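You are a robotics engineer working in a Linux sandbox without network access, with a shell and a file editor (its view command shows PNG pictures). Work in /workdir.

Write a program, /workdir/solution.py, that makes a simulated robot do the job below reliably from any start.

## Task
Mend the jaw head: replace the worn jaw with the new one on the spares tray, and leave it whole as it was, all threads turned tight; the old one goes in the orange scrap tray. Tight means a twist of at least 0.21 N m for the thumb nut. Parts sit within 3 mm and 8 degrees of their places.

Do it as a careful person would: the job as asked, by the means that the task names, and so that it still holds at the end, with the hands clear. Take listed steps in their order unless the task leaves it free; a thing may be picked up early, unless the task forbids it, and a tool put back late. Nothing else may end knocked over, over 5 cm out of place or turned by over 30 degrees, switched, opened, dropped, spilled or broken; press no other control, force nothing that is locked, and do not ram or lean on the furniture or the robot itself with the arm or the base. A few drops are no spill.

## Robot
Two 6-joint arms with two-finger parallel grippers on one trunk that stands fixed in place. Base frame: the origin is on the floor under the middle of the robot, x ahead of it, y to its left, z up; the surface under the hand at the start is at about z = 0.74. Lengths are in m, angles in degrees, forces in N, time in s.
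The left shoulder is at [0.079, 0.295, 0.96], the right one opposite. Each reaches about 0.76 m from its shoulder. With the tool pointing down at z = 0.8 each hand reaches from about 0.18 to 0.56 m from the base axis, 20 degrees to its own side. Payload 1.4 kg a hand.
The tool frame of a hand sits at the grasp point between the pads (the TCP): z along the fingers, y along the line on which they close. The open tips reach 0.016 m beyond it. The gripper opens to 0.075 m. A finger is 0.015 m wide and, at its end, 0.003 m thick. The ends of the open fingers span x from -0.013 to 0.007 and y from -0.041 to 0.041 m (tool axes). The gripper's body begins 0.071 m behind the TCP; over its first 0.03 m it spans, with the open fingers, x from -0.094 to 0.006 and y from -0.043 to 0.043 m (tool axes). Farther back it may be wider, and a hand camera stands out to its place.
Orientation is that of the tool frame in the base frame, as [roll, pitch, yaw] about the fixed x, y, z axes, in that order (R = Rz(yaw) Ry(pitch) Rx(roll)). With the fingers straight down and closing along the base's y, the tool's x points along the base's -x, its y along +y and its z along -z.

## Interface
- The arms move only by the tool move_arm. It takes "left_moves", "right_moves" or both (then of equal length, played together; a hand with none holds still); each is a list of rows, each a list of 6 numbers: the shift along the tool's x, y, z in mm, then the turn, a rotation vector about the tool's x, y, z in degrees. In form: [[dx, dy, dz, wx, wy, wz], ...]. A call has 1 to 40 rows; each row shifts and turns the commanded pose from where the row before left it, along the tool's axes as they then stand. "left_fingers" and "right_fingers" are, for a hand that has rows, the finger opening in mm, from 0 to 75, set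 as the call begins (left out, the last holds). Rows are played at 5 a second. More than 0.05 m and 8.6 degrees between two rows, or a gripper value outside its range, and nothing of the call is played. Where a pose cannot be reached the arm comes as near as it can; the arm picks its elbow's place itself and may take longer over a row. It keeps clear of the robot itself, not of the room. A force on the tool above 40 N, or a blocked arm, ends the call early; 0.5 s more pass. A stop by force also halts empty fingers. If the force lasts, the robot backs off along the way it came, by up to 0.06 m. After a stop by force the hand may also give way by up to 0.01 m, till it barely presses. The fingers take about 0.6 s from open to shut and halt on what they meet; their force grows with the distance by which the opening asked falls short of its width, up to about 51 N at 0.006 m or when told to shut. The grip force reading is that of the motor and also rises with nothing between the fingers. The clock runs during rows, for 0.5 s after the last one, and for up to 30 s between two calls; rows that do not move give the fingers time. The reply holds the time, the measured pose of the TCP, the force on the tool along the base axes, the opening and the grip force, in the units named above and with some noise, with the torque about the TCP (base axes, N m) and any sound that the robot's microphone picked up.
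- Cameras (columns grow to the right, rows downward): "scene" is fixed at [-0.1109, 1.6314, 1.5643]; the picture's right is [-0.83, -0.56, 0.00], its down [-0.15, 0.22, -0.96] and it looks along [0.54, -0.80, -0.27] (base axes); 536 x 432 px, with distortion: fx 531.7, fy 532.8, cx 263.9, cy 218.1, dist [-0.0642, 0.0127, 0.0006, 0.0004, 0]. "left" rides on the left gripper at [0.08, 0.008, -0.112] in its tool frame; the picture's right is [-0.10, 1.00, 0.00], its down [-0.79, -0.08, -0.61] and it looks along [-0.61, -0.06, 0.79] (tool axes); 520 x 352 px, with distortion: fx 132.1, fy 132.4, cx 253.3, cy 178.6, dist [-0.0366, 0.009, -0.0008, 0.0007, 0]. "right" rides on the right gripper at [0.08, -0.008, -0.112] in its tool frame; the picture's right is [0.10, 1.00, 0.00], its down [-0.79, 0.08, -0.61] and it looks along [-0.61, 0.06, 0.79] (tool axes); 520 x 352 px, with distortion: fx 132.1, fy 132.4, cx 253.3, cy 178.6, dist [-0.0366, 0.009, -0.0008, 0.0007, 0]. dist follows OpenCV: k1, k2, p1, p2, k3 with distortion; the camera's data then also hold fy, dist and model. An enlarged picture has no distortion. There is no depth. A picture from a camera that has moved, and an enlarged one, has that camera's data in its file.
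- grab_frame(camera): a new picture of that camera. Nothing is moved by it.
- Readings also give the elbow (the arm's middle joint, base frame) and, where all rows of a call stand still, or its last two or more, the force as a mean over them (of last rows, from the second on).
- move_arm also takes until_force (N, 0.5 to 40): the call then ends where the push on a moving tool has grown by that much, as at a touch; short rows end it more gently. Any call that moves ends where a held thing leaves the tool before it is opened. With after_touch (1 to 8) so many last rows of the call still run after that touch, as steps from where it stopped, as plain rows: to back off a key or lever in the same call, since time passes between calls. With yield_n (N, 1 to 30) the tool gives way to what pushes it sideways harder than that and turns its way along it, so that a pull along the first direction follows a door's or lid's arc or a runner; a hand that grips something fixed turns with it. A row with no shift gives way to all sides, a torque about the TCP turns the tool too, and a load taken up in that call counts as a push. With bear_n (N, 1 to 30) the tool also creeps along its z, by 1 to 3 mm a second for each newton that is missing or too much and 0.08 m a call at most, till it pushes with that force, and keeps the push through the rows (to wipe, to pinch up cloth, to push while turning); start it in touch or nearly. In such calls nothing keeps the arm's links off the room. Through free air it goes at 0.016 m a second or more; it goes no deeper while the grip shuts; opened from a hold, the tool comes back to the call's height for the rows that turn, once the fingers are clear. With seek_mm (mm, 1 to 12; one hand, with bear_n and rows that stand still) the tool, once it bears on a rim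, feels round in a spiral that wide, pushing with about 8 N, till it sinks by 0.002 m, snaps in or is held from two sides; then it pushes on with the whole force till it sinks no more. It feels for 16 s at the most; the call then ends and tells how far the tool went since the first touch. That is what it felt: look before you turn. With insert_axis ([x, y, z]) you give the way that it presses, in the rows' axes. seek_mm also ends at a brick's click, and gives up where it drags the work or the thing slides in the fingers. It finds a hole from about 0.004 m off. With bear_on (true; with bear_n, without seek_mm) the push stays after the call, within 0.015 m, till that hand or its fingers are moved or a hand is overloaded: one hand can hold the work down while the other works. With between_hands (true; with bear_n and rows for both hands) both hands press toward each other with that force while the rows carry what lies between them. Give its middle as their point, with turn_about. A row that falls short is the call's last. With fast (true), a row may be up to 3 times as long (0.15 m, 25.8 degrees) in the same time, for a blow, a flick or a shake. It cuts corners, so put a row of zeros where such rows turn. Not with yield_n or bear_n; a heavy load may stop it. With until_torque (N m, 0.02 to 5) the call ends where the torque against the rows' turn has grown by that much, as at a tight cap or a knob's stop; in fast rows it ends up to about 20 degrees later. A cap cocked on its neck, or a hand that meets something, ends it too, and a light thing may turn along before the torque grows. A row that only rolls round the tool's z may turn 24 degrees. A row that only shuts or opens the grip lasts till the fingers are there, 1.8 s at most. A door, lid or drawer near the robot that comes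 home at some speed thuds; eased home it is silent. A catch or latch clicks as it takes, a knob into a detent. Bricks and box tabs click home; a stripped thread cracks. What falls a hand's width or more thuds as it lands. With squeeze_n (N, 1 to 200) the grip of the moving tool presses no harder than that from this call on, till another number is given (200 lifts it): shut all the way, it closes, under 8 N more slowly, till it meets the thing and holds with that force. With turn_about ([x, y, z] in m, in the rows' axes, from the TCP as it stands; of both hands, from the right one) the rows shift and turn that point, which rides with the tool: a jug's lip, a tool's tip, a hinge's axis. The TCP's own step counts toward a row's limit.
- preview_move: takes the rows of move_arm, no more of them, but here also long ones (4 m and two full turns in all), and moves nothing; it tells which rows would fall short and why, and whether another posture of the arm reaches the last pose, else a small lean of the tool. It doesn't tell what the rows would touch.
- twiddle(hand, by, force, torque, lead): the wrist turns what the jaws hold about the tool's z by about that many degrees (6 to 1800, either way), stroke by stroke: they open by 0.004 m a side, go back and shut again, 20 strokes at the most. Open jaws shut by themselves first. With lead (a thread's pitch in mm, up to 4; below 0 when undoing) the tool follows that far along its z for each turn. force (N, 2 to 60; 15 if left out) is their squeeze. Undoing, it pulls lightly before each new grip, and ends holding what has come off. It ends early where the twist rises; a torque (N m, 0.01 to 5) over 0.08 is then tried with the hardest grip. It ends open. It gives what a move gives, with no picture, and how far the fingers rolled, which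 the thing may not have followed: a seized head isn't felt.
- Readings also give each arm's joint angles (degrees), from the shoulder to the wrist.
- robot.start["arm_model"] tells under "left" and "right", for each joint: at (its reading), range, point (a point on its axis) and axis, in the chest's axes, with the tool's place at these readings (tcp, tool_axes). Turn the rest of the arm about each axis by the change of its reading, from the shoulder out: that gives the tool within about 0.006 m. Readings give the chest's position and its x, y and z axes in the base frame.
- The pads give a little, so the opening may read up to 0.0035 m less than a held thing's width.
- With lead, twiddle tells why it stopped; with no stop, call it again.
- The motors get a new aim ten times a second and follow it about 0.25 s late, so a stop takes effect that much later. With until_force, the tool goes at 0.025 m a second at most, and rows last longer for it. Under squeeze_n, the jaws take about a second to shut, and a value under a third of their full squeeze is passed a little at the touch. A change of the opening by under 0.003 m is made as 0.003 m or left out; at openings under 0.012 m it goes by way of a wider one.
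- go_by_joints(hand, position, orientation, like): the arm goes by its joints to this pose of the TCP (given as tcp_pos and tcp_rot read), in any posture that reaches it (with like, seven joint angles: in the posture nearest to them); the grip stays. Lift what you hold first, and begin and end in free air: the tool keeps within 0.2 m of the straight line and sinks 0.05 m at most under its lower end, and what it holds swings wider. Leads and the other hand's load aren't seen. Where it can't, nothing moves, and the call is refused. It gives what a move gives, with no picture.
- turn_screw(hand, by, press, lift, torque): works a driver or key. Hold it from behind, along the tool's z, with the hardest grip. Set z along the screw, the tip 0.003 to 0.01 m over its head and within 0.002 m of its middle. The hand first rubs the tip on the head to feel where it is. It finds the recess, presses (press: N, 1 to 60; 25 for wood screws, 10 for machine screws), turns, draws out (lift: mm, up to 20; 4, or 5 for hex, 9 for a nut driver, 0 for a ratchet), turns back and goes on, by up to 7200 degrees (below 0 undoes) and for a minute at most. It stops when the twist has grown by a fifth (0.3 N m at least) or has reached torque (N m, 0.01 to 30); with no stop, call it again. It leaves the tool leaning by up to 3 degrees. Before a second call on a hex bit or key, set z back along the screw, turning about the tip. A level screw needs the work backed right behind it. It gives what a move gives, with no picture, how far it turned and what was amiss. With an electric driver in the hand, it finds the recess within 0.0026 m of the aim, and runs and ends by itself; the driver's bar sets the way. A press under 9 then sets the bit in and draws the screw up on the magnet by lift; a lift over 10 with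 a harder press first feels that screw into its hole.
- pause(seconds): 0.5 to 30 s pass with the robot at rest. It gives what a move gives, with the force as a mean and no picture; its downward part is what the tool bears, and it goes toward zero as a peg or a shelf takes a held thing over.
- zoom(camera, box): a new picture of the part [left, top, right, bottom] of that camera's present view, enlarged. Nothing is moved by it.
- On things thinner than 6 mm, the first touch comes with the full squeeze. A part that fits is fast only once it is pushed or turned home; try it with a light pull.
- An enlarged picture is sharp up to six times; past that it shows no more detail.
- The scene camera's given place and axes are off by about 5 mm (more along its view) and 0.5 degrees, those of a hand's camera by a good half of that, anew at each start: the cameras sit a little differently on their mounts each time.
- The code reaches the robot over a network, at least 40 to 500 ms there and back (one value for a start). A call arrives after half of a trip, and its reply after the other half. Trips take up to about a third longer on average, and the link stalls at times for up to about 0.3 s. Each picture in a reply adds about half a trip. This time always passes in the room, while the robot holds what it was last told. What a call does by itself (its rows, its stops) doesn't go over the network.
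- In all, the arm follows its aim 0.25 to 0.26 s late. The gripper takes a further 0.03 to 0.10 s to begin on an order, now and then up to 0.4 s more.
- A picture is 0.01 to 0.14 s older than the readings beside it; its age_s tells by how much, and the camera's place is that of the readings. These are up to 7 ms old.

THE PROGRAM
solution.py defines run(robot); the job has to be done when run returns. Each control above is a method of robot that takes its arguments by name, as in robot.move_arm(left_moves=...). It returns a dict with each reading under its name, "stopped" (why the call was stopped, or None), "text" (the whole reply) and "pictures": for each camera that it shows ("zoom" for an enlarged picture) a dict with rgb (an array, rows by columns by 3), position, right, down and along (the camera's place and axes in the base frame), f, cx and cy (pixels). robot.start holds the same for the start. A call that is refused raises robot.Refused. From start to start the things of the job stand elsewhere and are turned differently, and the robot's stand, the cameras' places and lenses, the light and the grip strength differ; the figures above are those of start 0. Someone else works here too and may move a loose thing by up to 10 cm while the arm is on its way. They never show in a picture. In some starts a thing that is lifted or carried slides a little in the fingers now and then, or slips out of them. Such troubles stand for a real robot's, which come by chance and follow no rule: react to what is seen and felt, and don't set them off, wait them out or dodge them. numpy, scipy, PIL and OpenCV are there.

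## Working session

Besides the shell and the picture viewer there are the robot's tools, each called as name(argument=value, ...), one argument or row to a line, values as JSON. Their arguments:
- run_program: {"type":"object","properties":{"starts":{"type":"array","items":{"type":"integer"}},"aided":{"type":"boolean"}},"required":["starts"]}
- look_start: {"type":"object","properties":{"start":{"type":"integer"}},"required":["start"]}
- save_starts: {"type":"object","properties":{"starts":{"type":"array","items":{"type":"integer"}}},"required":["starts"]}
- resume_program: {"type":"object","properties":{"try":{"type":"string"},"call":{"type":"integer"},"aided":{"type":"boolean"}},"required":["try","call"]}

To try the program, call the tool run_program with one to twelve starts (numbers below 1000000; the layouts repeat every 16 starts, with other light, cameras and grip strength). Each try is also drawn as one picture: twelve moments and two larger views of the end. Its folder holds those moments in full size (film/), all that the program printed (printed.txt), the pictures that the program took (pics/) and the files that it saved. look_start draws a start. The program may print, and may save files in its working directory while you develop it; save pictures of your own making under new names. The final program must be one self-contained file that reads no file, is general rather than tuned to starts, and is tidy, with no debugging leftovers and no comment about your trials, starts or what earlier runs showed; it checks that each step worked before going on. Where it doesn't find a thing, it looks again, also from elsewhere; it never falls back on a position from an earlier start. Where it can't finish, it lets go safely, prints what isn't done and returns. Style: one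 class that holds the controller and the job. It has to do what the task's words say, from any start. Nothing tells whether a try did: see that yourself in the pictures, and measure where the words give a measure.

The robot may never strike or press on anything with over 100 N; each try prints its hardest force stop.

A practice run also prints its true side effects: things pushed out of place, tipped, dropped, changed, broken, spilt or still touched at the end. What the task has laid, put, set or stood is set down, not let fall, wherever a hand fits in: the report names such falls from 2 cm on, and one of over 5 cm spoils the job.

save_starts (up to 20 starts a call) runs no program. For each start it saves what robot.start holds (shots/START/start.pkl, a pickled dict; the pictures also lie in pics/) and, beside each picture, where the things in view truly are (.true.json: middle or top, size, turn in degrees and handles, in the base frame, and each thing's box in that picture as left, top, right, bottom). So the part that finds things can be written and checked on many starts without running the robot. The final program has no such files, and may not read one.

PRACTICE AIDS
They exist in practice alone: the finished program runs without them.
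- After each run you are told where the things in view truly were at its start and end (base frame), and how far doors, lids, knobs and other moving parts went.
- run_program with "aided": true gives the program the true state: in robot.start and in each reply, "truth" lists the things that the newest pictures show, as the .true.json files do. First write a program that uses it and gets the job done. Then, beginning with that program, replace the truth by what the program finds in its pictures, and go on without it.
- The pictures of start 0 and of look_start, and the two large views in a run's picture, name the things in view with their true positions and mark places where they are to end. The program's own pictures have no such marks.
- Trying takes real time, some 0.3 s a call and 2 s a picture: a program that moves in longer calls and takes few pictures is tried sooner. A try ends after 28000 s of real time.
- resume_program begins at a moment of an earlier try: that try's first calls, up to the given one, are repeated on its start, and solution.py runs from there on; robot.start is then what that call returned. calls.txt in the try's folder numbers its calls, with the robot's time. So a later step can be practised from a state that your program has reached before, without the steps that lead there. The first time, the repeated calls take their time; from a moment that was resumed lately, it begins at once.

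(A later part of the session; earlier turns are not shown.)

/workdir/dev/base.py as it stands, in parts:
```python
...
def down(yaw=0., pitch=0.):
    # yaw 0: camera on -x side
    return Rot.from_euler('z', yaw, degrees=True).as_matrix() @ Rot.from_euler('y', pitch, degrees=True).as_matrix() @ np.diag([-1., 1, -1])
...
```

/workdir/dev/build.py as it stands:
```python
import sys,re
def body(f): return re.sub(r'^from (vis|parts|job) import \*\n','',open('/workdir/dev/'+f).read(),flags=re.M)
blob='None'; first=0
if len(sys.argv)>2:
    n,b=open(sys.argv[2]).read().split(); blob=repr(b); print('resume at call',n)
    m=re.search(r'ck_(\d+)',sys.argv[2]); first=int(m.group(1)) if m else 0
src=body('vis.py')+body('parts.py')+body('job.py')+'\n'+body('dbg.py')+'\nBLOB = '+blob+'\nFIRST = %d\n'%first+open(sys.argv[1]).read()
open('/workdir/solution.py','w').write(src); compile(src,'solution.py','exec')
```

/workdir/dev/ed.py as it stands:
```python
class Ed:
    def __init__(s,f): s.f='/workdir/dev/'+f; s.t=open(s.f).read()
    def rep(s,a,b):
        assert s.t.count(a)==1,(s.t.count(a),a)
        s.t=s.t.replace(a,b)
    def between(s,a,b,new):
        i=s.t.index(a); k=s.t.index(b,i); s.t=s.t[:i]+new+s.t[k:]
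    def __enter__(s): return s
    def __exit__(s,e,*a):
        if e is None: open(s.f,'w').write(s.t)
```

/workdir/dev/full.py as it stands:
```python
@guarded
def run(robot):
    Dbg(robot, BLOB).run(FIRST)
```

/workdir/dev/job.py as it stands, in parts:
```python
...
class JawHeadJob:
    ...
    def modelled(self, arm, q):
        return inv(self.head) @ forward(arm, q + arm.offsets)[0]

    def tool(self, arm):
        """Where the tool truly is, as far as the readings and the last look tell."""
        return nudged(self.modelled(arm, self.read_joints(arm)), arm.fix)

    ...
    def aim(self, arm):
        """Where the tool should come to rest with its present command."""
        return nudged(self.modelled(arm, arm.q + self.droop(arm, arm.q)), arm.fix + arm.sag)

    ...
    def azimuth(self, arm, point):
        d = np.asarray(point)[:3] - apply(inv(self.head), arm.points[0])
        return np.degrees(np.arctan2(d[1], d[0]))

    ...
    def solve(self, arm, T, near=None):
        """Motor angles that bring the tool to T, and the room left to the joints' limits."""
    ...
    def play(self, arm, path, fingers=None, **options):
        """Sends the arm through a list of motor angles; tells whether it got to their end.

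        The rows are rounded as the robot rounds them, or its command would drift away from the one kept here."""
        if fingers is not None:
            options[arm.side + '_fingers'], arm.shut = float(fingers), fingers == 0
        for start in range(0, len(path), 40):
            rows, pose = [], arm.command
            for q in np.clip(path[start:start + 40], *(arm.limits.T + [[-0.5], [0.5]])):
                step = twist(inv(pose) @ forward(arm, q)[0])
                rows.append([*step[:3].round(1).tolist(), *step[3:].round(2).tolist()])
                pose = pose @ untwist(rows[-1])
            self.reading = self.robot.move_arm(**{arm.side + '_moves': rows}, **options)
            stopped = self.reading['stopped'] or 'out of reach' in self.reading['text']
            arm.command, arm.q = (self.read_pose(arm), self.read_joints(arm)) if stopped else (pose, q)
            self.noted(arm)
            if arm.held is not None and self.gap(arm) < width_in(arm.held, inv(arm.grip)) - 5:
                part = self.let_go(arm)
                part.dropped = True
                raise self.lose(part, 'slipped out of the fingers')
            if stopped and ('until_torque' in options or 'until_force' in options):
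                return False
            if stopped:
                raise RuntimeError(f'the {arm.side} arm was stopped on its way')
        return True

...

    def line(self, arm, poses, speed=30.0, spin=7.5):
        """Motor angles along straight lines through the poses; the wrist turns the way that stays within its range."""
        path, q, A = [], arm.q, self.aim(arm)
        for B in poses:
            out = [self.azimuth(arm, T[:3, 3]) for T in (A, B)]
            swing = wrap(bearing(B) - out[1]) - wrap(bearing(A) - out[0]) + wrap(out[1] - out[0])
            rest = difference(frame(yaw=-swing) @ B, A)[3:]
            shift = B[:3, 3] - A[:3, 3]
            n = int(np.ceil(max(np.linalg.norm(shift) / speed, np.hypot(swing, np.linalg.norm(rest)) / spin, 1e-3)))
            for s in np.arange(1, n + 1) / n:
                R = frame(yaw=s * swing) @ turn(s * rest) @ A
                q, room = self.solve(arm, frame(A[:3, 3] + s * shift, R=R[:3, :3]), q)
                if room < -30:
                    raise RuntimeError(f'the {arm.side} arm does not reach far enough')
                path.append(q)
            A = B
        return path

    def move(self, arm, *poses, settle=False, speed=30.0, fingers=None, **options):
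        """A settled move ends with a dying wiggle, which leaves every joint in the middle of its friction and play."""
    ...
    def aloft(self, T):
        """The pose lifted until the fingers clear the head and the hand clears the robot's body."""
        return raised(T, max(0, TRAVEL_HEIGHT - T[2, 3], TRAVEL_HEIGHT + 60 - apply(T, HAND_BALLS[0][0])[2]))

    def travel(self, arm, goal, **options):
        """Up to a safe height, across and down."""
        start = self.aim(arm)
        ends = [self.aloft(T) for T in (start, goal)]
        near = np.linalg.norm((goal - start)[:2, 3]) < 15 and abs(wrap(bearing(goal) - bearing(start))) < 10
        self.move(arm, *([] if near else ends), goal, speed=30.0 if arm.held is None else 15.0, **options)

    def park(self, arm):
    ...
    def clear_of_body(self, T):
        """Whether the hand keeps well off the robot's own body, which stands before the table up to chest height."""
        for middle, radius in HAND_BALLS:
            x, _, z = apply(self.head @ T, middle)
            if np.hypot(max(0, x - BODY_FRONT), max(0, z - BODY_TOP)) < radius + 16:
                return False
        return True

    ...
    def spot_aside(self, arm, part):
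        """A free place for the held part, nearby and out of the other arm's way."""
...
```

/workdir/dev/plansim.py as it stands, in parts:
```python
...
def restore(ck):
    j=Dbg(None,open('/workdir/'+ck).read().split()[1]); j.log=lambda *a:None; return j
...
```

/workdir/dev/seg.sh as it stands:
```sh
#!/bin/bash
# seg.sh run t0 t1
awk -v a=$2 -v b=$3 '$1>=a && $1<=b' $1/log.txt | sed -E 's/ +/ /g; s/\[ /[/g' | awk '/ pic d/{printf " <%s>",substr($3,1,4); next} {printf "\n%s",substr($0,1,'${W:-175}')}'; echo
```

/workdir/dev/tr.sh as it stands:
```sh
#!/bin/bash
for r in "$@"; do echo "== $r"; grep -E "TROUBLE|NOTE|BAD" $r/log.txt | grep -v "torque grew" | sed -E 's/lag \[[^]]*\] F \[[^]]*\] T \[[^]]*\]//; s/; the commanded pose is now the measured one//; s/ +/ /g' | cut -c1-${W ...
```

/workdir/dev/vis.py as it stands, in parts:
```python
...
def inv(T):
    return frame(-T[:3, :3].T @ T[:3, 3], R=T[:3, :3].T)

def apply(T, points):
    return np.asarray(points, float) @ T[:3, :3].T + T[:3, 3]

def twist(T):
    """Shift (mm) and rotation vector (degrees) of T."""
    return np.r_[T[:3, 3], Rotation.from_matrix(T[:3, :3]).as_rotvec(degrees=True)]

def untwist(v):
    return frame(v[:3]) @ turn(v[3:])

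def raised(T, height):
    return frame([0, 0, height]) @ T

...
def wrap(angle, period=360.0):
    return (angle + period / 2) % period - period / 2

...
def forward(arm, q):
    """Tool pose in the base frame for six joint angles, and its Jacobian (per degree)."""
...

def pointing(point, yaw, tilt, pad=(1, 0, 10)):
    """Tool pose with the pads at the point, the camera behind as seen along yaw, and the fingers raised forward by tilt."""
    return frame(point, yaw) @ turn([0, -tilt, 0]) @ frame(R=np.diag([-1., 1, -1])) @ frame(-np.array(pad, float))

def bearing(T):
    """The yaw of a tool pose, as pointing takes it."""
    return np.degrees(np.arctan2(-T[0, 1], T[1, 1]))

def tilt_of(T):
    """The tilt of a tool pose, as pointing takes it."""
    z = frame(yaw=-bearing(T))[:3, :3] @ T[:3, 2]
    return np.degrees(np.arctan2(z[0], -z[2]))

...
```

```bash
cd /workdir && W=220 dev/tr.sh runs/023_start29; grep -nE "STEP|plan |CHECKPOINT [0-9]+t" runs/023_start29/log.txt | cut -c1-200; grep -A8 "TROUBLE crash" runs/023_start29/log.txt | head -40
```

```text
== runs/023_start29
 913.5 NOTE tool [-115.94 -101.96 140.89] gap 0.0 38.9 heard: thud stopped in row 13 (left hand): the held thing left the tool
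 913.5 TROUBLE the new jaw slipped out of the fingers
 949.0 TROUBLE the new jaw is not where it was
1066.4 TROUBLE crash ^^^^^^^^^^^^^^^^^^^^^^^^^^^^^^^^^^^^^^^^^^^^^^^^^^^^^^^^^^^
1066.4 TROUBLE row 17 steps farther than a row can; nothing moved
1073.7 TROUBLE crash ^^^^^^^^^^^^^^^^^^^^^^^^^^^^^^^^^^^^^^^^^^^^^^^^^^^^^^^^^^^^
1073.7 TROUBLE row 7 steps farther than a row can; nothing moved
1079.0 TROUBLE crash ^^^^^^^^^^^^^^^^^^^^^^^^^^^^^^^^^^^^^^^^^^^^^^^^^^^^^^^^^^^^
1079.0 TROUBLE row 7 steps farther than a row can; nothing moved
1084.3 TROUBLE crash ^^^^^^^^^^^^^^^^^^^^^^^^^^^^^^^^^^^^^^^^^^^^^^^^^^^^^^^^^^^^
1084.3 TROUBLE row 7 steps farther than a row can; nothing moved
1:   0.0 STEP 0 find the head and the trays
32:  39.0 STEP 1 find the new jaw
63:  88.0 STEP 2 take thumb nut 1 off
134: 427.5 STEP 3 take thumb nut 2 off
176: 689.2 STEP 4 take the funnel bridge off
177: 689.2 plan funnel bridge left -0.0 20.0 [ 0.  0. 65.  0.  0.  0.] True
190: 731.4 STEP 5 take the cam ring off
191: 731.4 plan cam ring left -80.0 20.0 [ 0.  0. 56.  0.  0.  0.] True
204: 772.3 STEP 6 tell which jaw is worn
212: 785.9 STEP 7 take the worn jaw out
213: 785.9 plan worn jaw right 180.0 36.0 [ 115.5  -304.5     4.     -0.     -0.   -167.73] True
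231: 841.4 STEP 8 put the new jaw in
232: 841.4 plan new jaw right -0.0 20.0 [-165. -135.    0.    0.    0.   90.] False
244: 881.7 plan new jaw left 180.0 20.0 [ -21.21  -21.21   20.     -0.     -0.   -135.  ] True
254: 913.5 CHECKPOINT 8t1 call 353 real 718
268: 940.8 plan new jaw left -90.0 -45.0 [-151.44  316.21    1.05   -3.17    6.81 -129.86] False
271: 949.0 CHECKPOINT 8t2 call 363 real 745
283: 976.7 plan new jaw left 90.0 110.0 [-150.     78.     10.     -0.   -127.28  127.28] False
301:1041.0 plan new jaw right -90.0 -45.0 [-163.79 -136.44    1.05   -5.75   -2.09   39.96] False
308:1066.4 CHECKPOINT 8t3 call 399 real 822
326:1073.7 CHECKPOINT 8t4 call 401 real 828
344:1079.0 CHECKPOINT 8t5 call 403 real 833
362:1084.3 CHECKPOINT 8t6 call 405 real 837
394:1134.2 plan new jaw left 180.0 4.0 [ -21.21  -21.21   20.     -0.     -0.   -135.  ] True
437:1203.5 STEP 9 check that all jaws sit in their pockets
459:1210.8 STEP 10 put the cam ring back
460:1210.8 plan cam ring left -80.0 20.0 [ 0.  0. 56.  0.  0.  0.] True
498:1272.2 STEP 11 put the funnel bridge back
499:1272.2 plan funnel bridge left -0.0 20.0 [ 0.  0. 65.  0.  0.  0.] True
552:1349.3 STEP 12 screw thumb nut 1 on
553:1349.3 plan thumb nut 1 left -70.0 20.0 [  0.   -70.    80.5    0.     0.    32.24] True
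636:1689.6 STEP 13 screw thumb nut 2 on
637:1689.6 plan thumb nut 2 left -70.0 10.0 [ 0.   70.   80.5   0.    0.   72.61] True
708:1996.4 STEP 14 check that thumb nut 1 is still tight
724:2044.8 STEP 15 put the worn jaw in the scrap tray
731:2054.8 STEP 16 draw the hands clear
1066.4 TROUBLE crash ^^^^^^^^^^^^^^^^^^^^^^^^^^^^^^^^^^^^^^^^^^^^^^^^^^^^^^^^^^^
  File "solution.py", line 730, in move
    arrived = self.play(arm, path, fingers, **options)
  File "solution.py", line 688, in play
    self.reading = self.robot.move_arm(**{arm.side + '_moves': rows}, **options)
                   ~~~~~~~~~~~~~~~~~~~^^^^^^^^^^^^^^^^^^^^^^^^^^^^^^^^^^^^^^^^^^
  File "solution.py", line 1736, in f
    s.n += 1; r = a(**kw)
                  ~^^^^^^
--
1073.7 TROUBLE crash ^^^^^^^^^^^^^^^^^^^^^^^^^^^^^^^^^^^^^^^^^^^^^^^^^^^^^^^^^^^^
  File "solution.py", line 730, in move
    arrived = self.play(arm, path, fingers, **options)
  File "solution.py", line 688, in play
    self.reading = self.robot.move_arm(**{arm.side + '_moves': rows}, **options)
                   ~~~~~~~~~~~~~~~~~~~^^^^^^^^^^^^^^^^^^^^^^^^^^^^^^^^^^^^^^^^^^
  File "solution.py", line 1736, in f
    s.n += 1; r = a(**kw)
                  ~^^^^^^
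--
1079.0 TROUBLE crash ^^^^^^^^^^^^^^^^^^^^^^^^^^^^^^^^^^^^^^^^^^^^^^^^^^^^^^^^^^^^
  File "solution.py", line 730, in move
    arrived = self.play(arm, path, fingers, **options)
  File "solution.py", line 688, in play
    self.reading = self.robot.move_arm(**{arm.side + '_moves': rows}, **options)
                   ~~~~~~~~~~~~~~~~~~~^^^^^^^^^^^^^^^^^^^^^^^^^^^^^^^^^^^^^^^^^^
  File "solution.py", line 1736, in f
    s.n += 1; r = a(**kw)
                  ~^^^^^^
--
1084.3 TROUBLE crash ^^^^^^^^^^^^^^^^^^^^^^^^^^^^^^^^^^^^^^^^^^^^^^^^^^^^^^^^^^^^
  File "solution.py", line 730, in move
    arrived = self.play(arm, path, fingers, **options)
  File "solution.py", line 688, in play
    self.reading = self.robot.move_arm(**{arm.side + '_moves': rows}, **options)
                   ~~~~~~~~~~~~~~~~~~~^^^^^^^^^^^^^^^^^^^^^^^^^^^^^^^^^^^^^^^^^^
  File "solution.py", line 1736, in f
    s.n += 1; r = a(**kw)
                  ~^^^^^^
```

```bash
cd /workdir && cat dev/plansim.py dev/fallsim.py dev/tools.py
```

```text
"""offline check of the planner on a checkpoint before step 2"""
import sys,os; sys.path.insert(0,'/workdir/dev'); os.chdir('/tmp')
from tools import *
import job, base64, zlib, time
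exec(open('/workdir/dev/dbg.py').read())
def restore(ck):
    j=Dbg(None,open('/workdir/'+ck).read().split()[1]); j.log=lambda *a:None; return j
def carry(j,part,goals,ways,quiet=False):
    t=time.time(); arm,grasp,pose,last=j.plan(part,goals,ways)
    if not quiet: print(' ',part.name,arm.side,'yaw',round(bearing(grasp)),'tilt',round(tilt_of(grasp)),'world',round(tilt_of(part.pose@grasp)),'to',twist(pose)[[0,1,5]].round(),'lean',round(lean(pose)),'base',apply(j.head,pose[:3,3])[:2].round(),last,'room',round(j.room(arm,part,part.pose,grasp)),'t',round(time.time()-t,1))
    return arm,grasp,pose,last
def fetch(j,part,goals,ways,quiet=False):
    for k in range(7):
        arm,grasp,pose,last=carry(j,part,goals,ways,quiet); j.active=arm
        if last: return k
        part.pose=resting(part,levelled(pose,part.middle)); part.pose[:2,3]+=apply(pose,part.middle)[:2]
    raise RuntimeError('loop')
def strip(j,quiet=False):
    W=j.worker; j.worn=j.jaws[2]; j.new.seat=j.worn.seat
    for part in (*j.nuts,j.bridge,j.ring):
        if part.kind=='nut':
            out_,tilt,half=j.stroke_plan(part); part.pose=frame(part.pose[:3,3],out_+half); grasp=pointing([0,0,11.5],0,tilt)
        else: _,grasp,_,_=carry(j,part,*j.homing(part),quiet)
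        W.grip=inv(grasp); W.held=part; j.tool=lambda a:part.pose@grasp; part.seated=False; t=time.time(); part.pose=j.spot_aside(W,part); W.held=None
        if not quiet: print('   aside',part.name,twist(part.pose)[[0,1,5]].round(),'base',apply(j.head,part.pose[:3,3])[:2].round(),round(time.time()-t,1))
def sim(ck, out):
    j=restore(ck); strip(j)
    _,_,j.worn.pose,_=carry(j,j.worn,j.scrap_places(),j.ways(j.worn,j.arms)); j.worn.seated=False
    fetch(j,j.new,*j.homing(j.new))
    img=Image.fromarray(cv2.resize((j.bare[::-1,::-1]*120).astype(np.uint8),None,fx=3,fy=3,interpolation=cv2.INTER_NEAREST)).convert('RGB'); dr=ImageDraw.Draw(img)
    px=lambda P:[((450-y)*.6,(450-x)*.6) for x,y,*_ in P]
    dr.point(px(BASE['edges'][:,:3]),fill='red')
    for p in j.things_but(None): dr.point(px(points_of(p,p.pose)),fill='cyan')
    dr.line(px(apply(inv(j.head),[[130,-500,0],[130,500,0]])),fill='red')
    for a in j.arms: (u,v),=px([apply(inv(j.head),a.points[0])]); dr.ellipse([u-5,v-5,u+5,v+5],fill='red')
    out.append(img); j.new.pose=j.new.seat
    for part in (j.ring,j.bridge,*j.nuts): fetch(j,part,*j.homing(part)); part.pose=part.seat
    fetch(j,j.worn,j.scrap_places(),j.ways(j.worn,j.arms))
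if __name__=='__main__':
    out=[]
    for ck in sys.argv[1:]:
        print('==',ck)
        try: sim(ck,out)
        except RuntimeError as e: print('FAIL',e)
    sheet(out,4)
import sys; sys.path.insert(0,'/workdir/dev')
from plansim import *
rng=np.random.default_rng(int(sys.argv[2])); 
for trial in range(int(sys.argv[3])):
    j=restore(sys.argv[1]); kind=rng.choice(['nut','nut','jaw','jaw','bridge'])
    if kind=='nut' and rng.random()<.5: part=j.nuts[0]; part.seated=False
    else:
        strip(j,True); part={'nut':j.nuts[1],'jaw':j.new,'bridge':j.bridge}[kind]; j.worn.pose=raised(j.scrap.pose,4)
    L=lies(part); k=rng.integers(1,len(L))
    while True:
        p=np.r_[rng.uniform(-260,60),rng.uniform(-260,260),0]; T=frame(p,rng.uniform(0,360))@L[k][0]; P=points_of(part,T)
        if apply(j.head,p)[0]>230 and min(box_distance(P,*b).min() for b in [(np.eye(4),HEAD_BOX*[.7,.85,1])]+[(t.pose,t.box) for t in j.things_but(part) if not getattr(t,'seated',0)])>2: break
    part.pose=T; t=time.time()
    try: r=fetch(j,part,*j.homing(part),quiet=len(sys.argv)<5)
    except RuntimeError as e: r='FAIL %s lean %d at %s'%(e,lean(part.pose),part.pose[:2,3].round())
    print(kind,k,p[:2].round(),'base',apply(j.head,p)[:2].round(),'relays',r,'t',round(time.time()-t,1),flush=True)
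import pickle, sys
sys.path.insert(0,'/workdir/dev')
from job import *
from PIL import Image, ImageDraw
np.set_printoptions(precision=2, suppress=True, linewidth=200)
def load(f):
    d=pickle.load(open(f,'rb')); d['pic']['rgb']=cv2.imdecode(d['pic']['rgb'],1); return d
def plan(d,z,half,cell=0.2,mid=(0,0),yaw=0,gamma=0.6,T=None):
    cam=inv(frame(yaw=yaw))@inv(d['T'] if T is None else T)
    img,seen,grid=plan_view(d['pic'],cam,d['pic']['rgb'],mid,half,cell,z)
    img=(255*(img/255)**gamma*seen[...,None]).astype(np.uint8)   # rows = x, cols = y
    im=Image.fromarray(np.ascontiguousarray(img.transpose(1,0,2)[::-1])); dr=ImageDraw.Draw(im,'RGBA'); n=im.size[0]
    for v in range(-200,201,5):
        u=(v-mid[0]+half)/cell; w=n-1-(v-mid[1]+half)/cell; a=110 if v%10==0 else 40
        dr.line([(u,0),(u,n)],fill=(0,255,255,a)); dr.line([(0,w),(n,w)],fill=(0,255,255,a))
        if v%10==0: dr.text((u+2,2),str(v),fill=(255,255,0,255)); dr.text((2,w),str(v),fill=(255,255,0,255))
    return im
def overlay(pic,T,s,blockers=(),scale=2,gamma=0.7):
    img=cv2.resize((255*(pic['rgb']/255.)**gamma).astype(np.uint8),None,fx=scale,fy=scale,interpolation=cv2.INTER_CUBIC); E=seen_edges(pic,T,s,blockers)
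    if len(E):
        uv,nn,P=project_edges(pic,T,E); pull,c=edge_pull(pic,uv,nn,1.0)
        for (u,v),ok in zip(uv,(c>.3)&(abs(pull)<1.2)): cv2.circle(img,(int((u+.5)*scale),int((v+.5)*scale)),1,(0,255,0) if ok else (255,0,255),-1)
    return Image.fromarray(img)
def sheet(ims,cols,out='/tmp/s.png'):
    w=max(i.size[0] for i in ims); h=max(i.size[1] for i in ims); S=Image.new('RGB',(w*cols,h*((len(ims)+cols-1)//cols)))
    for k,i in enumerate(ims): S.paste(i,((k%cols)*w,(k//cols)*h))
    S.save(out)
```

```bash
cd /workdir && W=200 dev/seg.sh runs/023_start29 1030 1140 | grep -v "File\|\^\^\|~~~" | cut -c1-220
cat > /tmp/rs.py <<'E'
import sys; sys.path.insert(0,'/workdir/dev')
from plansim import *
for ck in ('8t3','8t4','8t5'):
    j=restore('runs/023_start29/ck_%s.txt'%ck); a=j.arms[1]
    print(ck,'q',a.q,'tool',twist(j.tool(a)),'bearing',bearing(j.tool(a)),'tilt',tilt_of(j.tool(a)),'az',j.azimuth(a,j.tool(a)[:3,3]))
    if ck=='8t3':
        pose=untwist(np.array([-163.79,-136.44,1.05,-5.75,-2.09,39.96]))
    else: pose=j.spot_aside(a,a.held)
    goal=raised(pose,25)@inv(a.grip)
    print('goal',twist(goal),bearing(goal),tilt_of(goal),'solve',j.solve(a,goal))
    ends=[j.aloft(T) for T in (j.aim(a),goal)]
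    for T in ends: print('end',T[:3,3],j.solve(a,T))
    path=j.line(a,ends+[goal],15)
    q0=a.q
    for q in path:
        s=twist(inv(forward(a,q0)[0])@forward(a,q)[0]); print(q.round(1),np.linalg.norm(s[:3]).round(1),np.linalg.norm(s[3:]).round(1)); q0=q
E
python3 /tmp/rs.py
```

```text
1041.0 confirm [(0.92, 116), (0.82, 103)] [-146.44 78.59 7.41 0.93 127.18 -127.31] <d089>
1041.0 plan new jaw right -90.0 -45.0 [-163.79 -136.44 1.05 -5.75 -2.09 39.96] False
1055.0 measure new jaw 0.96 105 [-0.38 -4.09 -2.42 0.31 -0.31 -0.13] at [-146.07 81.02 11.5 0.44 126.74 -127.57] <d090>
1060.9 measure new jaw 0.97 73 [0.47 -0.48 -0.16 -0.79 0.05 -0.25] at [-146.55 81.18 11.98 -0.21 -127.71 126.79] <d091>
1060.9 round tool [-147.48 51.48 18.79] lag [-0.2 -0.13 -0.41 0.04 -0.01 -0.05] F [-1.2, -2.0, 0.2] T [0.01, -0.02, 0.02] gap 51.8 0.1
1066.4 lifted tool [-150.12 50.06 30.15] lag [-1.25 -1.08 -6.12 -0.43 0.28 0.11] F [0.9, -0.4, -1.7] T [0.02, 0.0, 0.01] gap 33.6 49.2
1066.4 CHECKPOINT 8t3 call 399 real 822
1066.4 TROUBLE row 17 steps farther than a row can; nothing moved
1073.7 CHECKPOINT 8t4 call 401 real 828
1073.7 TROUBLE row 7 steps farther than a row can; nothing moved
1079.0 CHECKPOINT 8t5 call 403 real 833
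1079.0 TROUBLE row 7 steps farther than a row can; nothing moved
1084.3 CHECKPOINT 8t6 call 405 real 837
1084.3 TROUBLE row 7 steps farther than a row can; nothing moved
1099.7 measure new jaw 0.99 70 [1.48 -0.35 -0.38 -0.11 0.15 -0.24] at [-153.59 -136.28 25.8 -4.32 7.21 -120.28] <d092>
1104.0 down tool [-154.17 -132.1 32.47] lag [0.72 0.09 9.05 -0.47 -0.39 -0.11] F [-1.5, 0.0, 2.1] T [0.03, 0.0, 0.04] gap 33.6 50.1
1121.4 patch spares tray [-72. -306. 0. 0. 0. 90.] [133.5 115.5] True <d093>
1121.4 rough 0.97 106 [-148.89 -135.92 -4.87 -0.11 0.16 -120.54]
1121.4 rough 0.82 51 [-34.9 -51.66 41.62 23.19 88.21 -24.36]
1121.4 rough 0.69 59 [-69.71 -70.46 40.95 -100.52 -40.96 -100.11]
1121.4 rough 0.76 33 [-81.6 -47.15 73.56 100.47 -40.99 100.73] <d094>
1121.4 found new jaw [(0.99, 106, array([-150., -136., 15.]), 0)] level [(0.99, 106), (0.33, 92), (0.42, 81), (0.53, 98), (0.64, 77)] <d095>
1134.2 confirm [(0.99, 117)] [-148.29 -136.66 -2.86 -0.14 -0.14 -119.42] <d096>
1134.2 plan new jaw left 180.0 4.0 [-21.21 -21.21 20. -0. -0. -135. ] True
8t3 q [ 52.43  54.29  76.69   5.42  64.63 -28.85] tool [-150.12   50.06   30.15 -101.49  101.48   41.21] bearing 90.05429314153874 tilt 44.07863357198539 az 57.134113144445365
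goal [-159.88 -138.69   55.91  -59.88 -129.26  -21.68] -49.72608614459813 -39.72893610114683 solve (array([25.7 , 54.08, 82.07, 52.63, 50.29, 71.41]), np.float64(34.36657942481976))
end [-148.86   51.13  135.  ] (array([ 52.43,  45.31,  69.4 ,  21.92,  64.6 , -28.82]), np.float64(47.4027625658896))
end [-159.88 -138.69  156.21] (array([25.7 , 43.61, 76.37, 68.77, 50.29, 71.41]), np.float64(18.226461374415834))
[ 52.4  52.7  76.3   7.7  64.6 -28.8] 13.4 0.3
[ 52.4  51.2  75.6   9.8  64.6 -28.8] 14.2 0.0
[ 52.4  49.8  74.8  12.1  64.6 -28.8] 14.2 0.0
[ 52.4  48.5  73.8  14.4  64.6 -28.8] 14.2 0.0
[ 52.4  47.3  72.5  16.8  64.6 -28.8] 14.2 0.0
[ 52.4  46.2  71.1  19.3  64.6 -28.8] 14.2 0.0
[ 52.4  45.3  69.4  21.9  64.6 -28.8] 14.2 0.0
[ 53.4  44.3  69.4  24.3  70.8 -24. ] 8.5 7.5
[ 54.2  44.2  68.1  27.9  76.5 -19. ] 8.7 7.5
[ 54.8  44.8  65.4  32.7  81.5 -13.8] 9.0 7.5
[55.1 46.2 61.6 38.5 85.7 -8.4] 9.2 7.5
[55.2 48.3 56.6 45.1 89.1 -2.8] 9.4 7.5
[55.  51.1 50.6 52.4 91.5  2.8] 9.5 7.5
[54.5 54.6 43.1 60.5 93.1  8.5] 9.7 7.5
[53.7 59.3 33.8 69.5 93.8 14.2] 9.8 7.5
[52.7 65.2 22.  79.3 93.7 19.6] 10.2 7.4
[51.6 64.5 22.1 87.5 93.2 26. ] 32.9 10.3
[50.  65.  22.  87.1 91.4 30.5] 7.1 6.3
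[48.3 65.5 22.2 87.2 89.  34.9] 6.1 6.5
[46.4 63.7 26.2 87.2 86.3 39.5] 9.3 7.4
[44.4 62.1 30.2 87.2 83.1 43.8] 8.8 7.6
[42.2 60.8 33.9 87.2 79.6 47.9] 8.3 7.7
[40.  59.5 37.3 87.2 75.9 51.6] 8.0 7.7
[37.7 58.5 40.7 87.2 72.  55. ] 7.9 7.6
[35.4 57.5 43.9 87.2 67.9 58. ] 8.0 7.5
[33.  55.9 48.6 86.  63.8 60.7] 8.3 7.3
[30.5 51.6 58.4 80.6 59.4 64.1] 8.6 7.4
[28.1 47.5 67.5 75.  54.9 67.6] 8.7 7.4
[25.7 43.6 76.4 68.8 50.3 71.4] 8.8 7.4
[25.7 44.8 77.8 66.2 50.3 71.4] 14.4 0.0
[25.7 46.  79.  63.7 50.3 71.4] 14.4 0.0
[25.7 47.4 80.  61.4 50.3 71.4] 14.4 0.0
[25.7 48.9 80.8 59.  50.3 71.4] 14.4 0.0
[25.7 50.5 81.4 56.8 50.3 71.4] 14.4 0.0
[25.7 52.3 81.8 54.7 50.3 71.4] 14.4 0.0
[25.7 54.1 82.1 52.6 50.3 71.4] 14.4 0.0
8t4 q [ 52.47  45.34  69.11  22.76  64.58 -28.91] tool [-151.26   50.96  135.15 -101.59  101.41   41.25] bearing 90.15435066877671 tilt 44.07802755525166 az 57.27987175154807
goal [-155.93 -133.34   56.09  155.5   -41.41   55.04] 150.15435066877674 -38.99999444542547 solve (array([ 63.81,  48.26,  93.1 ,  38.56, 130.69, -85.14]), np.float64(31.85977285097026))
end [-150.95   50.02  135.  ] (array([ 52.47,  45.34,  69.09,  23.04,  64.55, -28.89]), np.float64(47.08786672175734))
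end [-155.93 -133.34  155.08] (array([ 63.81,  36.89,  87.64,  55.34, 130.69, -85.14]), np.float64(31.658637442436657))
[ 52.5  45.3  69.1  23.   64.6 -28.9] 1.0 0.3
[ 52.3  48.2  60.7  36.2  65.2 -35.3] 13.7 7.5
[ 52.3  51.8  51.6  48.7  67.1 -41.5] 14.0 7.5
[ 52.7  55.9  42.1  60.4  69.9 -47.1] 14.1 7.5
[ 53.2  60.5  32.1  71.3  73.6 -52.1] 14.3 7.5
[ 54.   65.3  22.1  81.1  78.  -56.6] 14.4 7.4
[ 54.8  64.8  22.   87.4  82.5 -61.7] 24.8 8.8
[ 56.   64.8  23.2  87.2  88.3 -64. ] 7.3 6.7
[ 57.1  62.6  28.2  87.3  93.8 -67.1] 13.2 7.6
[ 58.3  57.9  38.6  83.6  99.7 -70. ] 13.3 7.5
[ 59.5  53.4  48.6  79.4 105.7 -72.8] 13.2 7.4
[ 60.7  49.1  58.4  74.7 111.9 -75.5] 13.1 7.4
[ 61.9  44.9  68.1  69.2 118.1 -78.3] 13.0 7.4
[ 62.9  40.9  77.9  62.8 124.4 -81.4] 13.0 7.4
[ 63.8  36.9  87.6  55.3 130.7 -85.1] 13.0 7.4
[ 63.8  38.2  89.   52.7 130.7 -85.1] 14.3 0.0
[ 63.8  39.6  90.1  50.2 130.7 -85.1] 14.3 0.0
[ 63.8  41.1  91.   47.7 130.7 -85.1] 14.3 0.0
[ 63.8  42.7  91.8  45.3 130.7 -85.1] 14.3 0.0
[ 63.8  44.5  92.4  43.  130.7 -85.1] 14.3 0.0
[ 63.8  46.3  92.9  40.7 130.7 -85.1] 14.3 0.0
[ 63.8  48.3  93.1  38.6 130.7 -85.1] 14.3 0.0
8t5 q [ 52.56  45.36  69.09  22.86  64.59 -28.87] tool [-151.77   50.93  133.86 -101.7   101.4    41.11] bearing 90.18793861400516 tilt 43.97921205093836 az 57.3212807017556
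goal [-155.93 -133.35   56.09  155.52  -41.36   55.05] 150.18793861400513 -38.99999444542547 solve (array([ 63.78,  48.18,  93.14,  38.63, 130.61, -85.21]), np.float64(31.7929232329881))
end [-151.84   50.55  135.  ] (array([ 52.56,  45.33,  69.01,  23.22,  64.56, -28.85]), np.float64(47.01201803650697))
end [-155.93 -133.35  155.08] (array([ 63.78,  36.83,  87.64,  55.43, 130.61, -85.21]), np.float64(31.569348826695666))
[ 52.6  45.3  69.   23.2  64.6 -28.8] 0.9 0.3
[ 52.3  48.2  60.6  36.3  65.2 -35.3] 13.8 7.5
[ 52.4  51.8  51.5  48.8  67.1 -41.4] 14.0 7.5
[ 52.7  55.9  42.   60.5  69.9 -47.1] 14.2 7.5
[ 53.3  60.5  31.9  71.5  73.6 -52.1] 14.3 7.5
[ 54.   65.2  22.   81.2  78.  -56.6] 14.5 7.4
[ 54.8  64.8  22.   87.4  82.5 -61.7] 24.4 8.8
[ 56.   64.7  23.3  87.2  88.2 -64.1] 7.4 6.7
[ 57.1  62.5  28.4  87.3  93.8 -67.2] 13.2 7.6
[ 58.3  57.9  38.5  83.7  99.6 -70. ] 13.3 7.5
[ 59.5  53.4  48.5  79.6 105.7 -72.8] 13.3 7.4
[ 60.7  49.1  58.3  74.8 111.8 -75.5] 13.1 7.4
[ 61.9  44.9  68.1  69.3 118.1 -78.3] 13.1 7.4
[ 62.9  40.8  77.8  62.9 124.3 -81.5] 13.0 7.4
[ 63.8  36.8  87.6  55.4 130.6 -85.2] 13.0 7.4
[ 63.8  38.1  89.   52.8 130.6 -85.2] 14.3 0.0
[ 63.8  39.5  90.1  50.3 130.6 -85.2] 14.3 0.0
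[ 63.8  41.   91.1  47.8 130.6 -85.2] 14.3 0.0
[ 63.8  42.7  91.8  45.4 130.6 -85.2] 14.3 0.0
[ 63.8  44.4  92.5  43.1 130.6 -85.2] 14.3 0.0
[ 63.8  46.3  92.9  40.8 130.6 -85.2] 14.3 0.0
[ 63.8  48.2  93.1  38.6 130.6 -85.2] 14.3 0.0
```

```bash
cd /workdir/dev && cat > /tmp/e1.py <<'E'
import sys; sys.path.insert(0,'.')
from ed import Ed
with Ed('vis.py') as e:
    e.rep('''def pointing(point,''','''def halved(arm, start, end):
    """The joint angles end, after as many in between as keep each step within what one row may do."""
    step = twist(inv(forward(arm, start)[0]) @ forward(arm, end)[0])
    if np.linalg.norm(step[:3]) < 48 and np.linalg.norm(step[3:]) < 8.5:
        return [end]
    return halved(arm, start, (start + end) / 2) + halved(arm, (start + end) / 2, end)

def pointing(point,''')
with Ed('job.py') as e:
    e.rep('''        for start in range(0, len(path), 40):
            rows, pose = [], arm.command
            for q in np.clip(path[start:start + 40], *(arm.limits.T + [[-0.5], [0.5]])):
''','''        path = np.clip(path, *(arm.limits.T + [[-0.5], [0.5]]))
        path = [q for step in zip([arm.q, *path], path) for q in halved(arm, *step)]
        for start in range(0, len(path), 40):
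            rows, pose = [], arm.command
            for q in path[start:start + 40]:
''')
    e.rep('''    def line(self, arm, poses, speed=30.0, spin=7.5):''','''    def line(self, arm, poses, speed=30.0, spin=7.5, slack=30.0):''')
    e.rep('''                if room < -30:''','''                if room < -slack:''')
    e.rep('''    def travel(self, arm, goal, **options):
        """Up to a safe height, across and down."""
        start = self.aim(arm)
        ends = [self.aloft(T) for T in (start, goal)]
        near = np.linalg.norm((goal - start)[:2, 3]) < 15 and abs(wrap(bearing(goal) - bearing(start))) < 10
        self.move(arm, *([] if near else ends), goal, speed=30.0 if arm.held is None else 15.0, **options)
''','''    def crossing(self, arm, goal):
        """The way to above the goal at a safe height: straight, or where the arm cannot follow that, as its joints would go."""
        ends = [self.aloft(T) for T in (self.aim(arm), goal)]
        try:
            self.line(arm, ends, slack=8.0)
            return ends
        except RuntimeError:
            between = np.linspace(self.solve(arm, ends[0], arm.q)[0], self.solve(arm, ends[1])[0], 7)[1:-1]
            return [ends[0], *[self.aloft(self.modelled(arm, q)) for q in between], ends[1]]

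    def travel(self, arm, goal, **options):
        """Up to a safe height, across and down."""
        start = self.aim(arm)
        near = np.linalg.norm((goal - start)[:2, 3]) < 15 and abs(wrap(bearing(goal) - bearing(start))) < 10
        self.move(arm, *([] if near else self.crossing(arm, goal)), goal, speed=30.0 if arm.held is None else 15.0, **options)
''')
E
python3 /tmp/e1.py && cat > /tmp/rs.py <<'E'
import sys; sys.path.insert(0,'/workdir/dev')
from plansim import *
for ck in ('8t3','8t4'):
    j=restore('runs/023_start29/ck_%s.txt'%ck); a=j.arms[1]
    if ck=='8t3':
        pose=untwist(np.array([-163.79,-136.44,1.05,-5.75,-2.09,39.96]))
    else: pose=j.spot_aside(a,a.held)
    goal=raised(pose,25)@inv(a.grip)
    w=j.crossing(a,goal); print(len(w))
    path=j.line(a,w+[goal],15)
    q0=a.q
    for q in path:
        s=twist(inv(forward(a,q0)[0])@forward(a,q)[0]); T=j.modelled(a,q); print(q.round(1),np.linalg.norm(s[:3]).round(1),np.linalg.norm(s[3:]).round(1),T[:3,3].round(),apply(j.head,T[:3,3]).round(),j.clear_of_body(T)); q0=q
E
python3 /tmp/rs.py
```

```text
7
[ 52.4  52.7  76.3   7.7  64.6 -28.8] 13.4 0.3 [-145.   61.   66.] [372. 192. 805.] True
[ 52.4  51.2  75.6   9.8  64.6 -28.8] 14.2 0.0 [-146.   61.   80.] [372. 192. 820.] True
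[ 52.4  49.8  74.8  12.1  64.6 -28.8] 14.2 0.0 [-146.   61.   94.] [371. 192. 834.] True
[ 52.4  48.5  73.8  14.4  64.6 -28.8] 14.2 0.0 [-146.   60.  108.] [371. 192. 848.] True
[ 52.4  47.3  72.5  16.8  64.6 -28.8] 14.2 0.0 [-146.   60.  122.] [371. 192. 862.] True
[ 52.4  46.2  71.1  19.3  64.6 -28.8] 14.2 0.0 [-146.   60.  137.] [371. 191. 876.] True
[ 52.4  45.3  69.4  21.9  64.6 -28.8] 14.2 0.0 [-146.   60.  151.] [371. 191. 890.] True
[ 51.6  45.1  69.1  24.2  64.4 -24.5] 9.4 5.8 [-147.   50.  150.] [370. 182. 890.] True
[ 50.6  44.8  69.1  26.   63.9 -20.1] 9.4 5.8 [-147.   41.  150.] [370. 172. 890.] True
[ 49.5  44.4  69.6  27.3  63.1 -15.8] 9.5 5.8 [-148.   32.  150.] [370. 163. 889.] True
[ 48.3  43.8  70.6  28.1  62.  -11.4] 9.5 5.8 [-148.   22.  149.] [369. 154. 889.] True
[47.4 43.9 70.  31.2 62.1 -7.2] 10.6 6.4 [-150.   12.  148.] [367. 143. 888.] True
[46.4 43.8 69.9 33.8 61.6 -2.9] 10.6 6.4 [-152.    2.  148.] [365. 133. 887.] True
[45.2 43.7 70.3 35.7 60.7  1.3] 10.6 6.4 [-155.   -9.  147.] [363. 123. 887.] True
[43.8 43.3 71.5 36.9 59.2  5.5] 10.6 6.3 [-157.  -19.  146.] [361. 112. 886.] True
[43.2 43.4 71.1 39.2 59.6  8.9] 7.2 5.2 [-158.  -26.  146.] [359. 105. 886.] True
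[42.4 43.5 71.  41.2 59.4 12.3] 7.3 5.2 [-160.  -33.  146.] [358.  98. 886.] True
[41.5 43.6 71.3 42.8 58.8 15.7] 7.3 5.2 [-162.  -40.  146.] [356.  91. 885.] True
[40.5 43.4 72.  43.8 57.9 19. ] 7.3 5.2 [-163.  -47.  146.] [355.  85. 885.] True
[39.3 43.1 73.3 44.4 56.5 22.3] 7.3 5.2 [-165.  -54.  145.] [353.  78. 885.] True
[38.7 43.2 72.9 46.6 56.8 25.8] 6.1 5.2 [-166.  -59.  147.] [352.  72. 887.] True
[37.9 43.2 72.8 48.6 56.7 29.2] 6.2 5.2 [-167.  -65.  149.] [351.  66. 888.] True
[37.  43.2 73.  50.3 56.2 32.5] 6.2 5.2 [-167.  -71.  150.] [350.  60. 890.] True
[36.  43.1 73.5 51.6 55.2 35.8] 6.2 5.2 [-168.  -77.  152.] [350.  54. 892.] True
[34.8 42.9 74.6 52.4 53.8 39. ] 6.2 5.2 [-169.  -83.  154.] [349.  49. 894.] True
[34.1 42.8 74.4 54.4 54.  42.5] 5.5 5.2 [-169.  -88.  156.] [349.  44. 896.] True
[33.3 42.8 74.4 56.2 53.8 45.9] 5.5 5.2 [-169.  -92.  158.] [349.  39. 898.] True
[32.4 42.8 74.6 57.9 53.3 49.3] 5.5 5.2 [-169.  -97.  161.] [349.  34. 900.] True
[31.4 42.7 75.1 59.3 52.4 52.5] 5.5 5.2 [-169. -102.  163.] [349.  29. 903.] True
[30.4 42.5 75.8 60.4 51.2 55.6] 5.6 5.2 [-169. -107.  165.] [349.  24. 905.] True
[29.4 42.7 75.8 62.6 51.6 59.8] 7.2 6.6 [-167. -114.  166.] [351.  17. 905.] True
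[28.2 42.9 75.9 64.7 51.6 63.9] 7.2 6.6 [-165. -121.  166.] [353.  10. 906.] True
[27.  43.3 76.  66.8 51.1 67.7] 7.2 6.6 [-164. -128.  166.] [355.   4. 906.] True
[25.7 43.6 76.4 68.8 50.3 71.4] 7.2 6.6 [-162. -134.  166.] [357.  -3. 906.] True
[25.7 44.8 77.8 66.2 50.3 71.4] 14.4 0.0 [-162. -134.  152.] [357.  -3. 892.] True
[25.7 46.  79.  63.7 50.3 71.4] 14.4 0.0 [-161. -134.  138.] [357.  -3. 877.] True
[25.7 47.4 80.  61.4 50.3 71.4] 14.4 0.0 [-161. -134.  123.] [357.  -3. 863.] True
[25.7 48.9 80.8 59.  50.3 71.4] 14.4 0.0 [-161. -134.  109.] [357.  -3. 849.] True
[25.7 50.5 81.4 56.8 50.3 71.4] 14.4 0.0 [-161. -134.   95.] [357.  -3. 834.] True
[25.7 52.3 81.8 54.7 50.3 71.4] 14.4 0.0 [-161. -134.   80.] [357.  -3. 820.] True
[25.7 54.1 82.1 52.6 50.3 71.4] 14.4 0.0 [-161. -134.   66.] [357.  -3. 805.] True
7
[ 52.5  45.3  69.1  23.   64.6 -28.9] 1.0 0.3 [-148.   58.  150.] [369. 189. 890.] True
[ 53.5  44.   69.6  26.2  70.1 -33.6] 11.6 7.1 [-147.   46.  149.] [371. 178. 889.] True
[ 54.6  42.6  71.1  28.1  75.9 -37.8] 11.7 7.1 [-145.   34.  149.] [372. 166. 889.] True
[ 55.2  42.1  70.8  31.7  79.4 -41.2] 12.3 5.4 [-145.   22.  148.] [372. 153. 888.] True
[ 55.8  41.5  71.3  34.4  83.2 -44.3] 12.3 5.4 [-146.    9.  147.] [372. 141. 887.] True
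[ 56.5  40.6  72.5  36.2  87.2 -47.2] 12.4 5.4 [-146.   -3.  147.] [372. 128. 887.] True
[ 57.   40.5  72.4  39.3  90.7 -50.5] 13.0 5.7 [-146.  -16.  146.] [371. 115. 886.] True
[ 57.7  40.   73.4  41.4  94.5 -53.6] 12.9 5.7 [-147.  -29.  146.] [371. 102. 885.] True
[ 58.4  39.2  75.3  42.3  98.5 -56.6] 12.9 5.7 [-147.  -42.  145.] [371.  89. 885.] True
[ 58.9  39.3  75.6  44.9 102.  -59.8] 12.3 6.1 [-148.  -54.  145.] [370.  77. 885.] True
[ 59.6  39.   77.   46.3 105.8 -62.9] 12.2 6.1 [-148.  -66.  145.] [370.  65. 885.] True
[ 60.3  38.4  79.5  46.6 109.9 -65.9] 12.1 6.0 [-148.  -78.  145.] [370.  53. 884.] True
[ 60.8  38.5  79.9  48.9 113.3 -69.1] 10.5 6.3 [-149.  -89.  147.] [369.  43. 887.] True
[ 61.5  38.4  81.3  50.2 117.1 -72.1] 10.5 6.3 [-149.  -99.  149.] [369.  33. 889.] True
[ 62.1  37.9  83.7  50.5 121.2 -75.1] 10.4 6.3 [-150. -109.  151.] [368.  23. 891.] True
[ 62.6  37.8  84.3  52.9 124.  -78.6] 9.1 6.5 [-151. -117.  156.] [367.  15. 896.] True
[ 63.2  37.5  85.6  54.5 127.2 -81.9] 9.1 6.4 [-152. -124.  161.] [366.   7. 900.] True
[ 63.8  36.9  87.6  55.3 130.7 -85.1] 9.1 6.4 [-154. -132.  165.] [364.  -1. 905.] True
[ 63.8  38.2  89.   52.7 130.7 -85.1] 14.3 0.0 [-154. -132.  151.] [365.  -1. 891.] True
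[ 63.8  39.6  90.1  50.2 130.7 -85.1] 14.3 0.0 [-154. -132.  137.] [365.  -0. 876.] True
[ 63.8  41.1  91.   47.7 130.7 -85.1] 14.3 0.0 [-154. -132.  123.] [365.  -0. 862.] True
[ 63.8  42.7  91.8  45.3 130.7 -85.1] 14.3 0.0 [-153. -132.  108.] [365.  -0. 848.] True
[ 63.8  44.5  92.4  43.  130.7 -85.1] 14.3 0.0 [-153. -131.   94.] [365.  -0. 834.] True
[ 63.8  46.3  92.9  40.7 130.7 -85.1] 14.3 0.0 [-153. -131.   80.] [365.   0. 820.] True
[ 63.8  48.3  93.1  38.6 130.7 -85.1] 14.3 0.0 [-153. -131.   66.] [365.   0. 806.] True
```

```bash
cd /workdir && python3 dev/build.py dev/full.py
```

```text
(no output)
```

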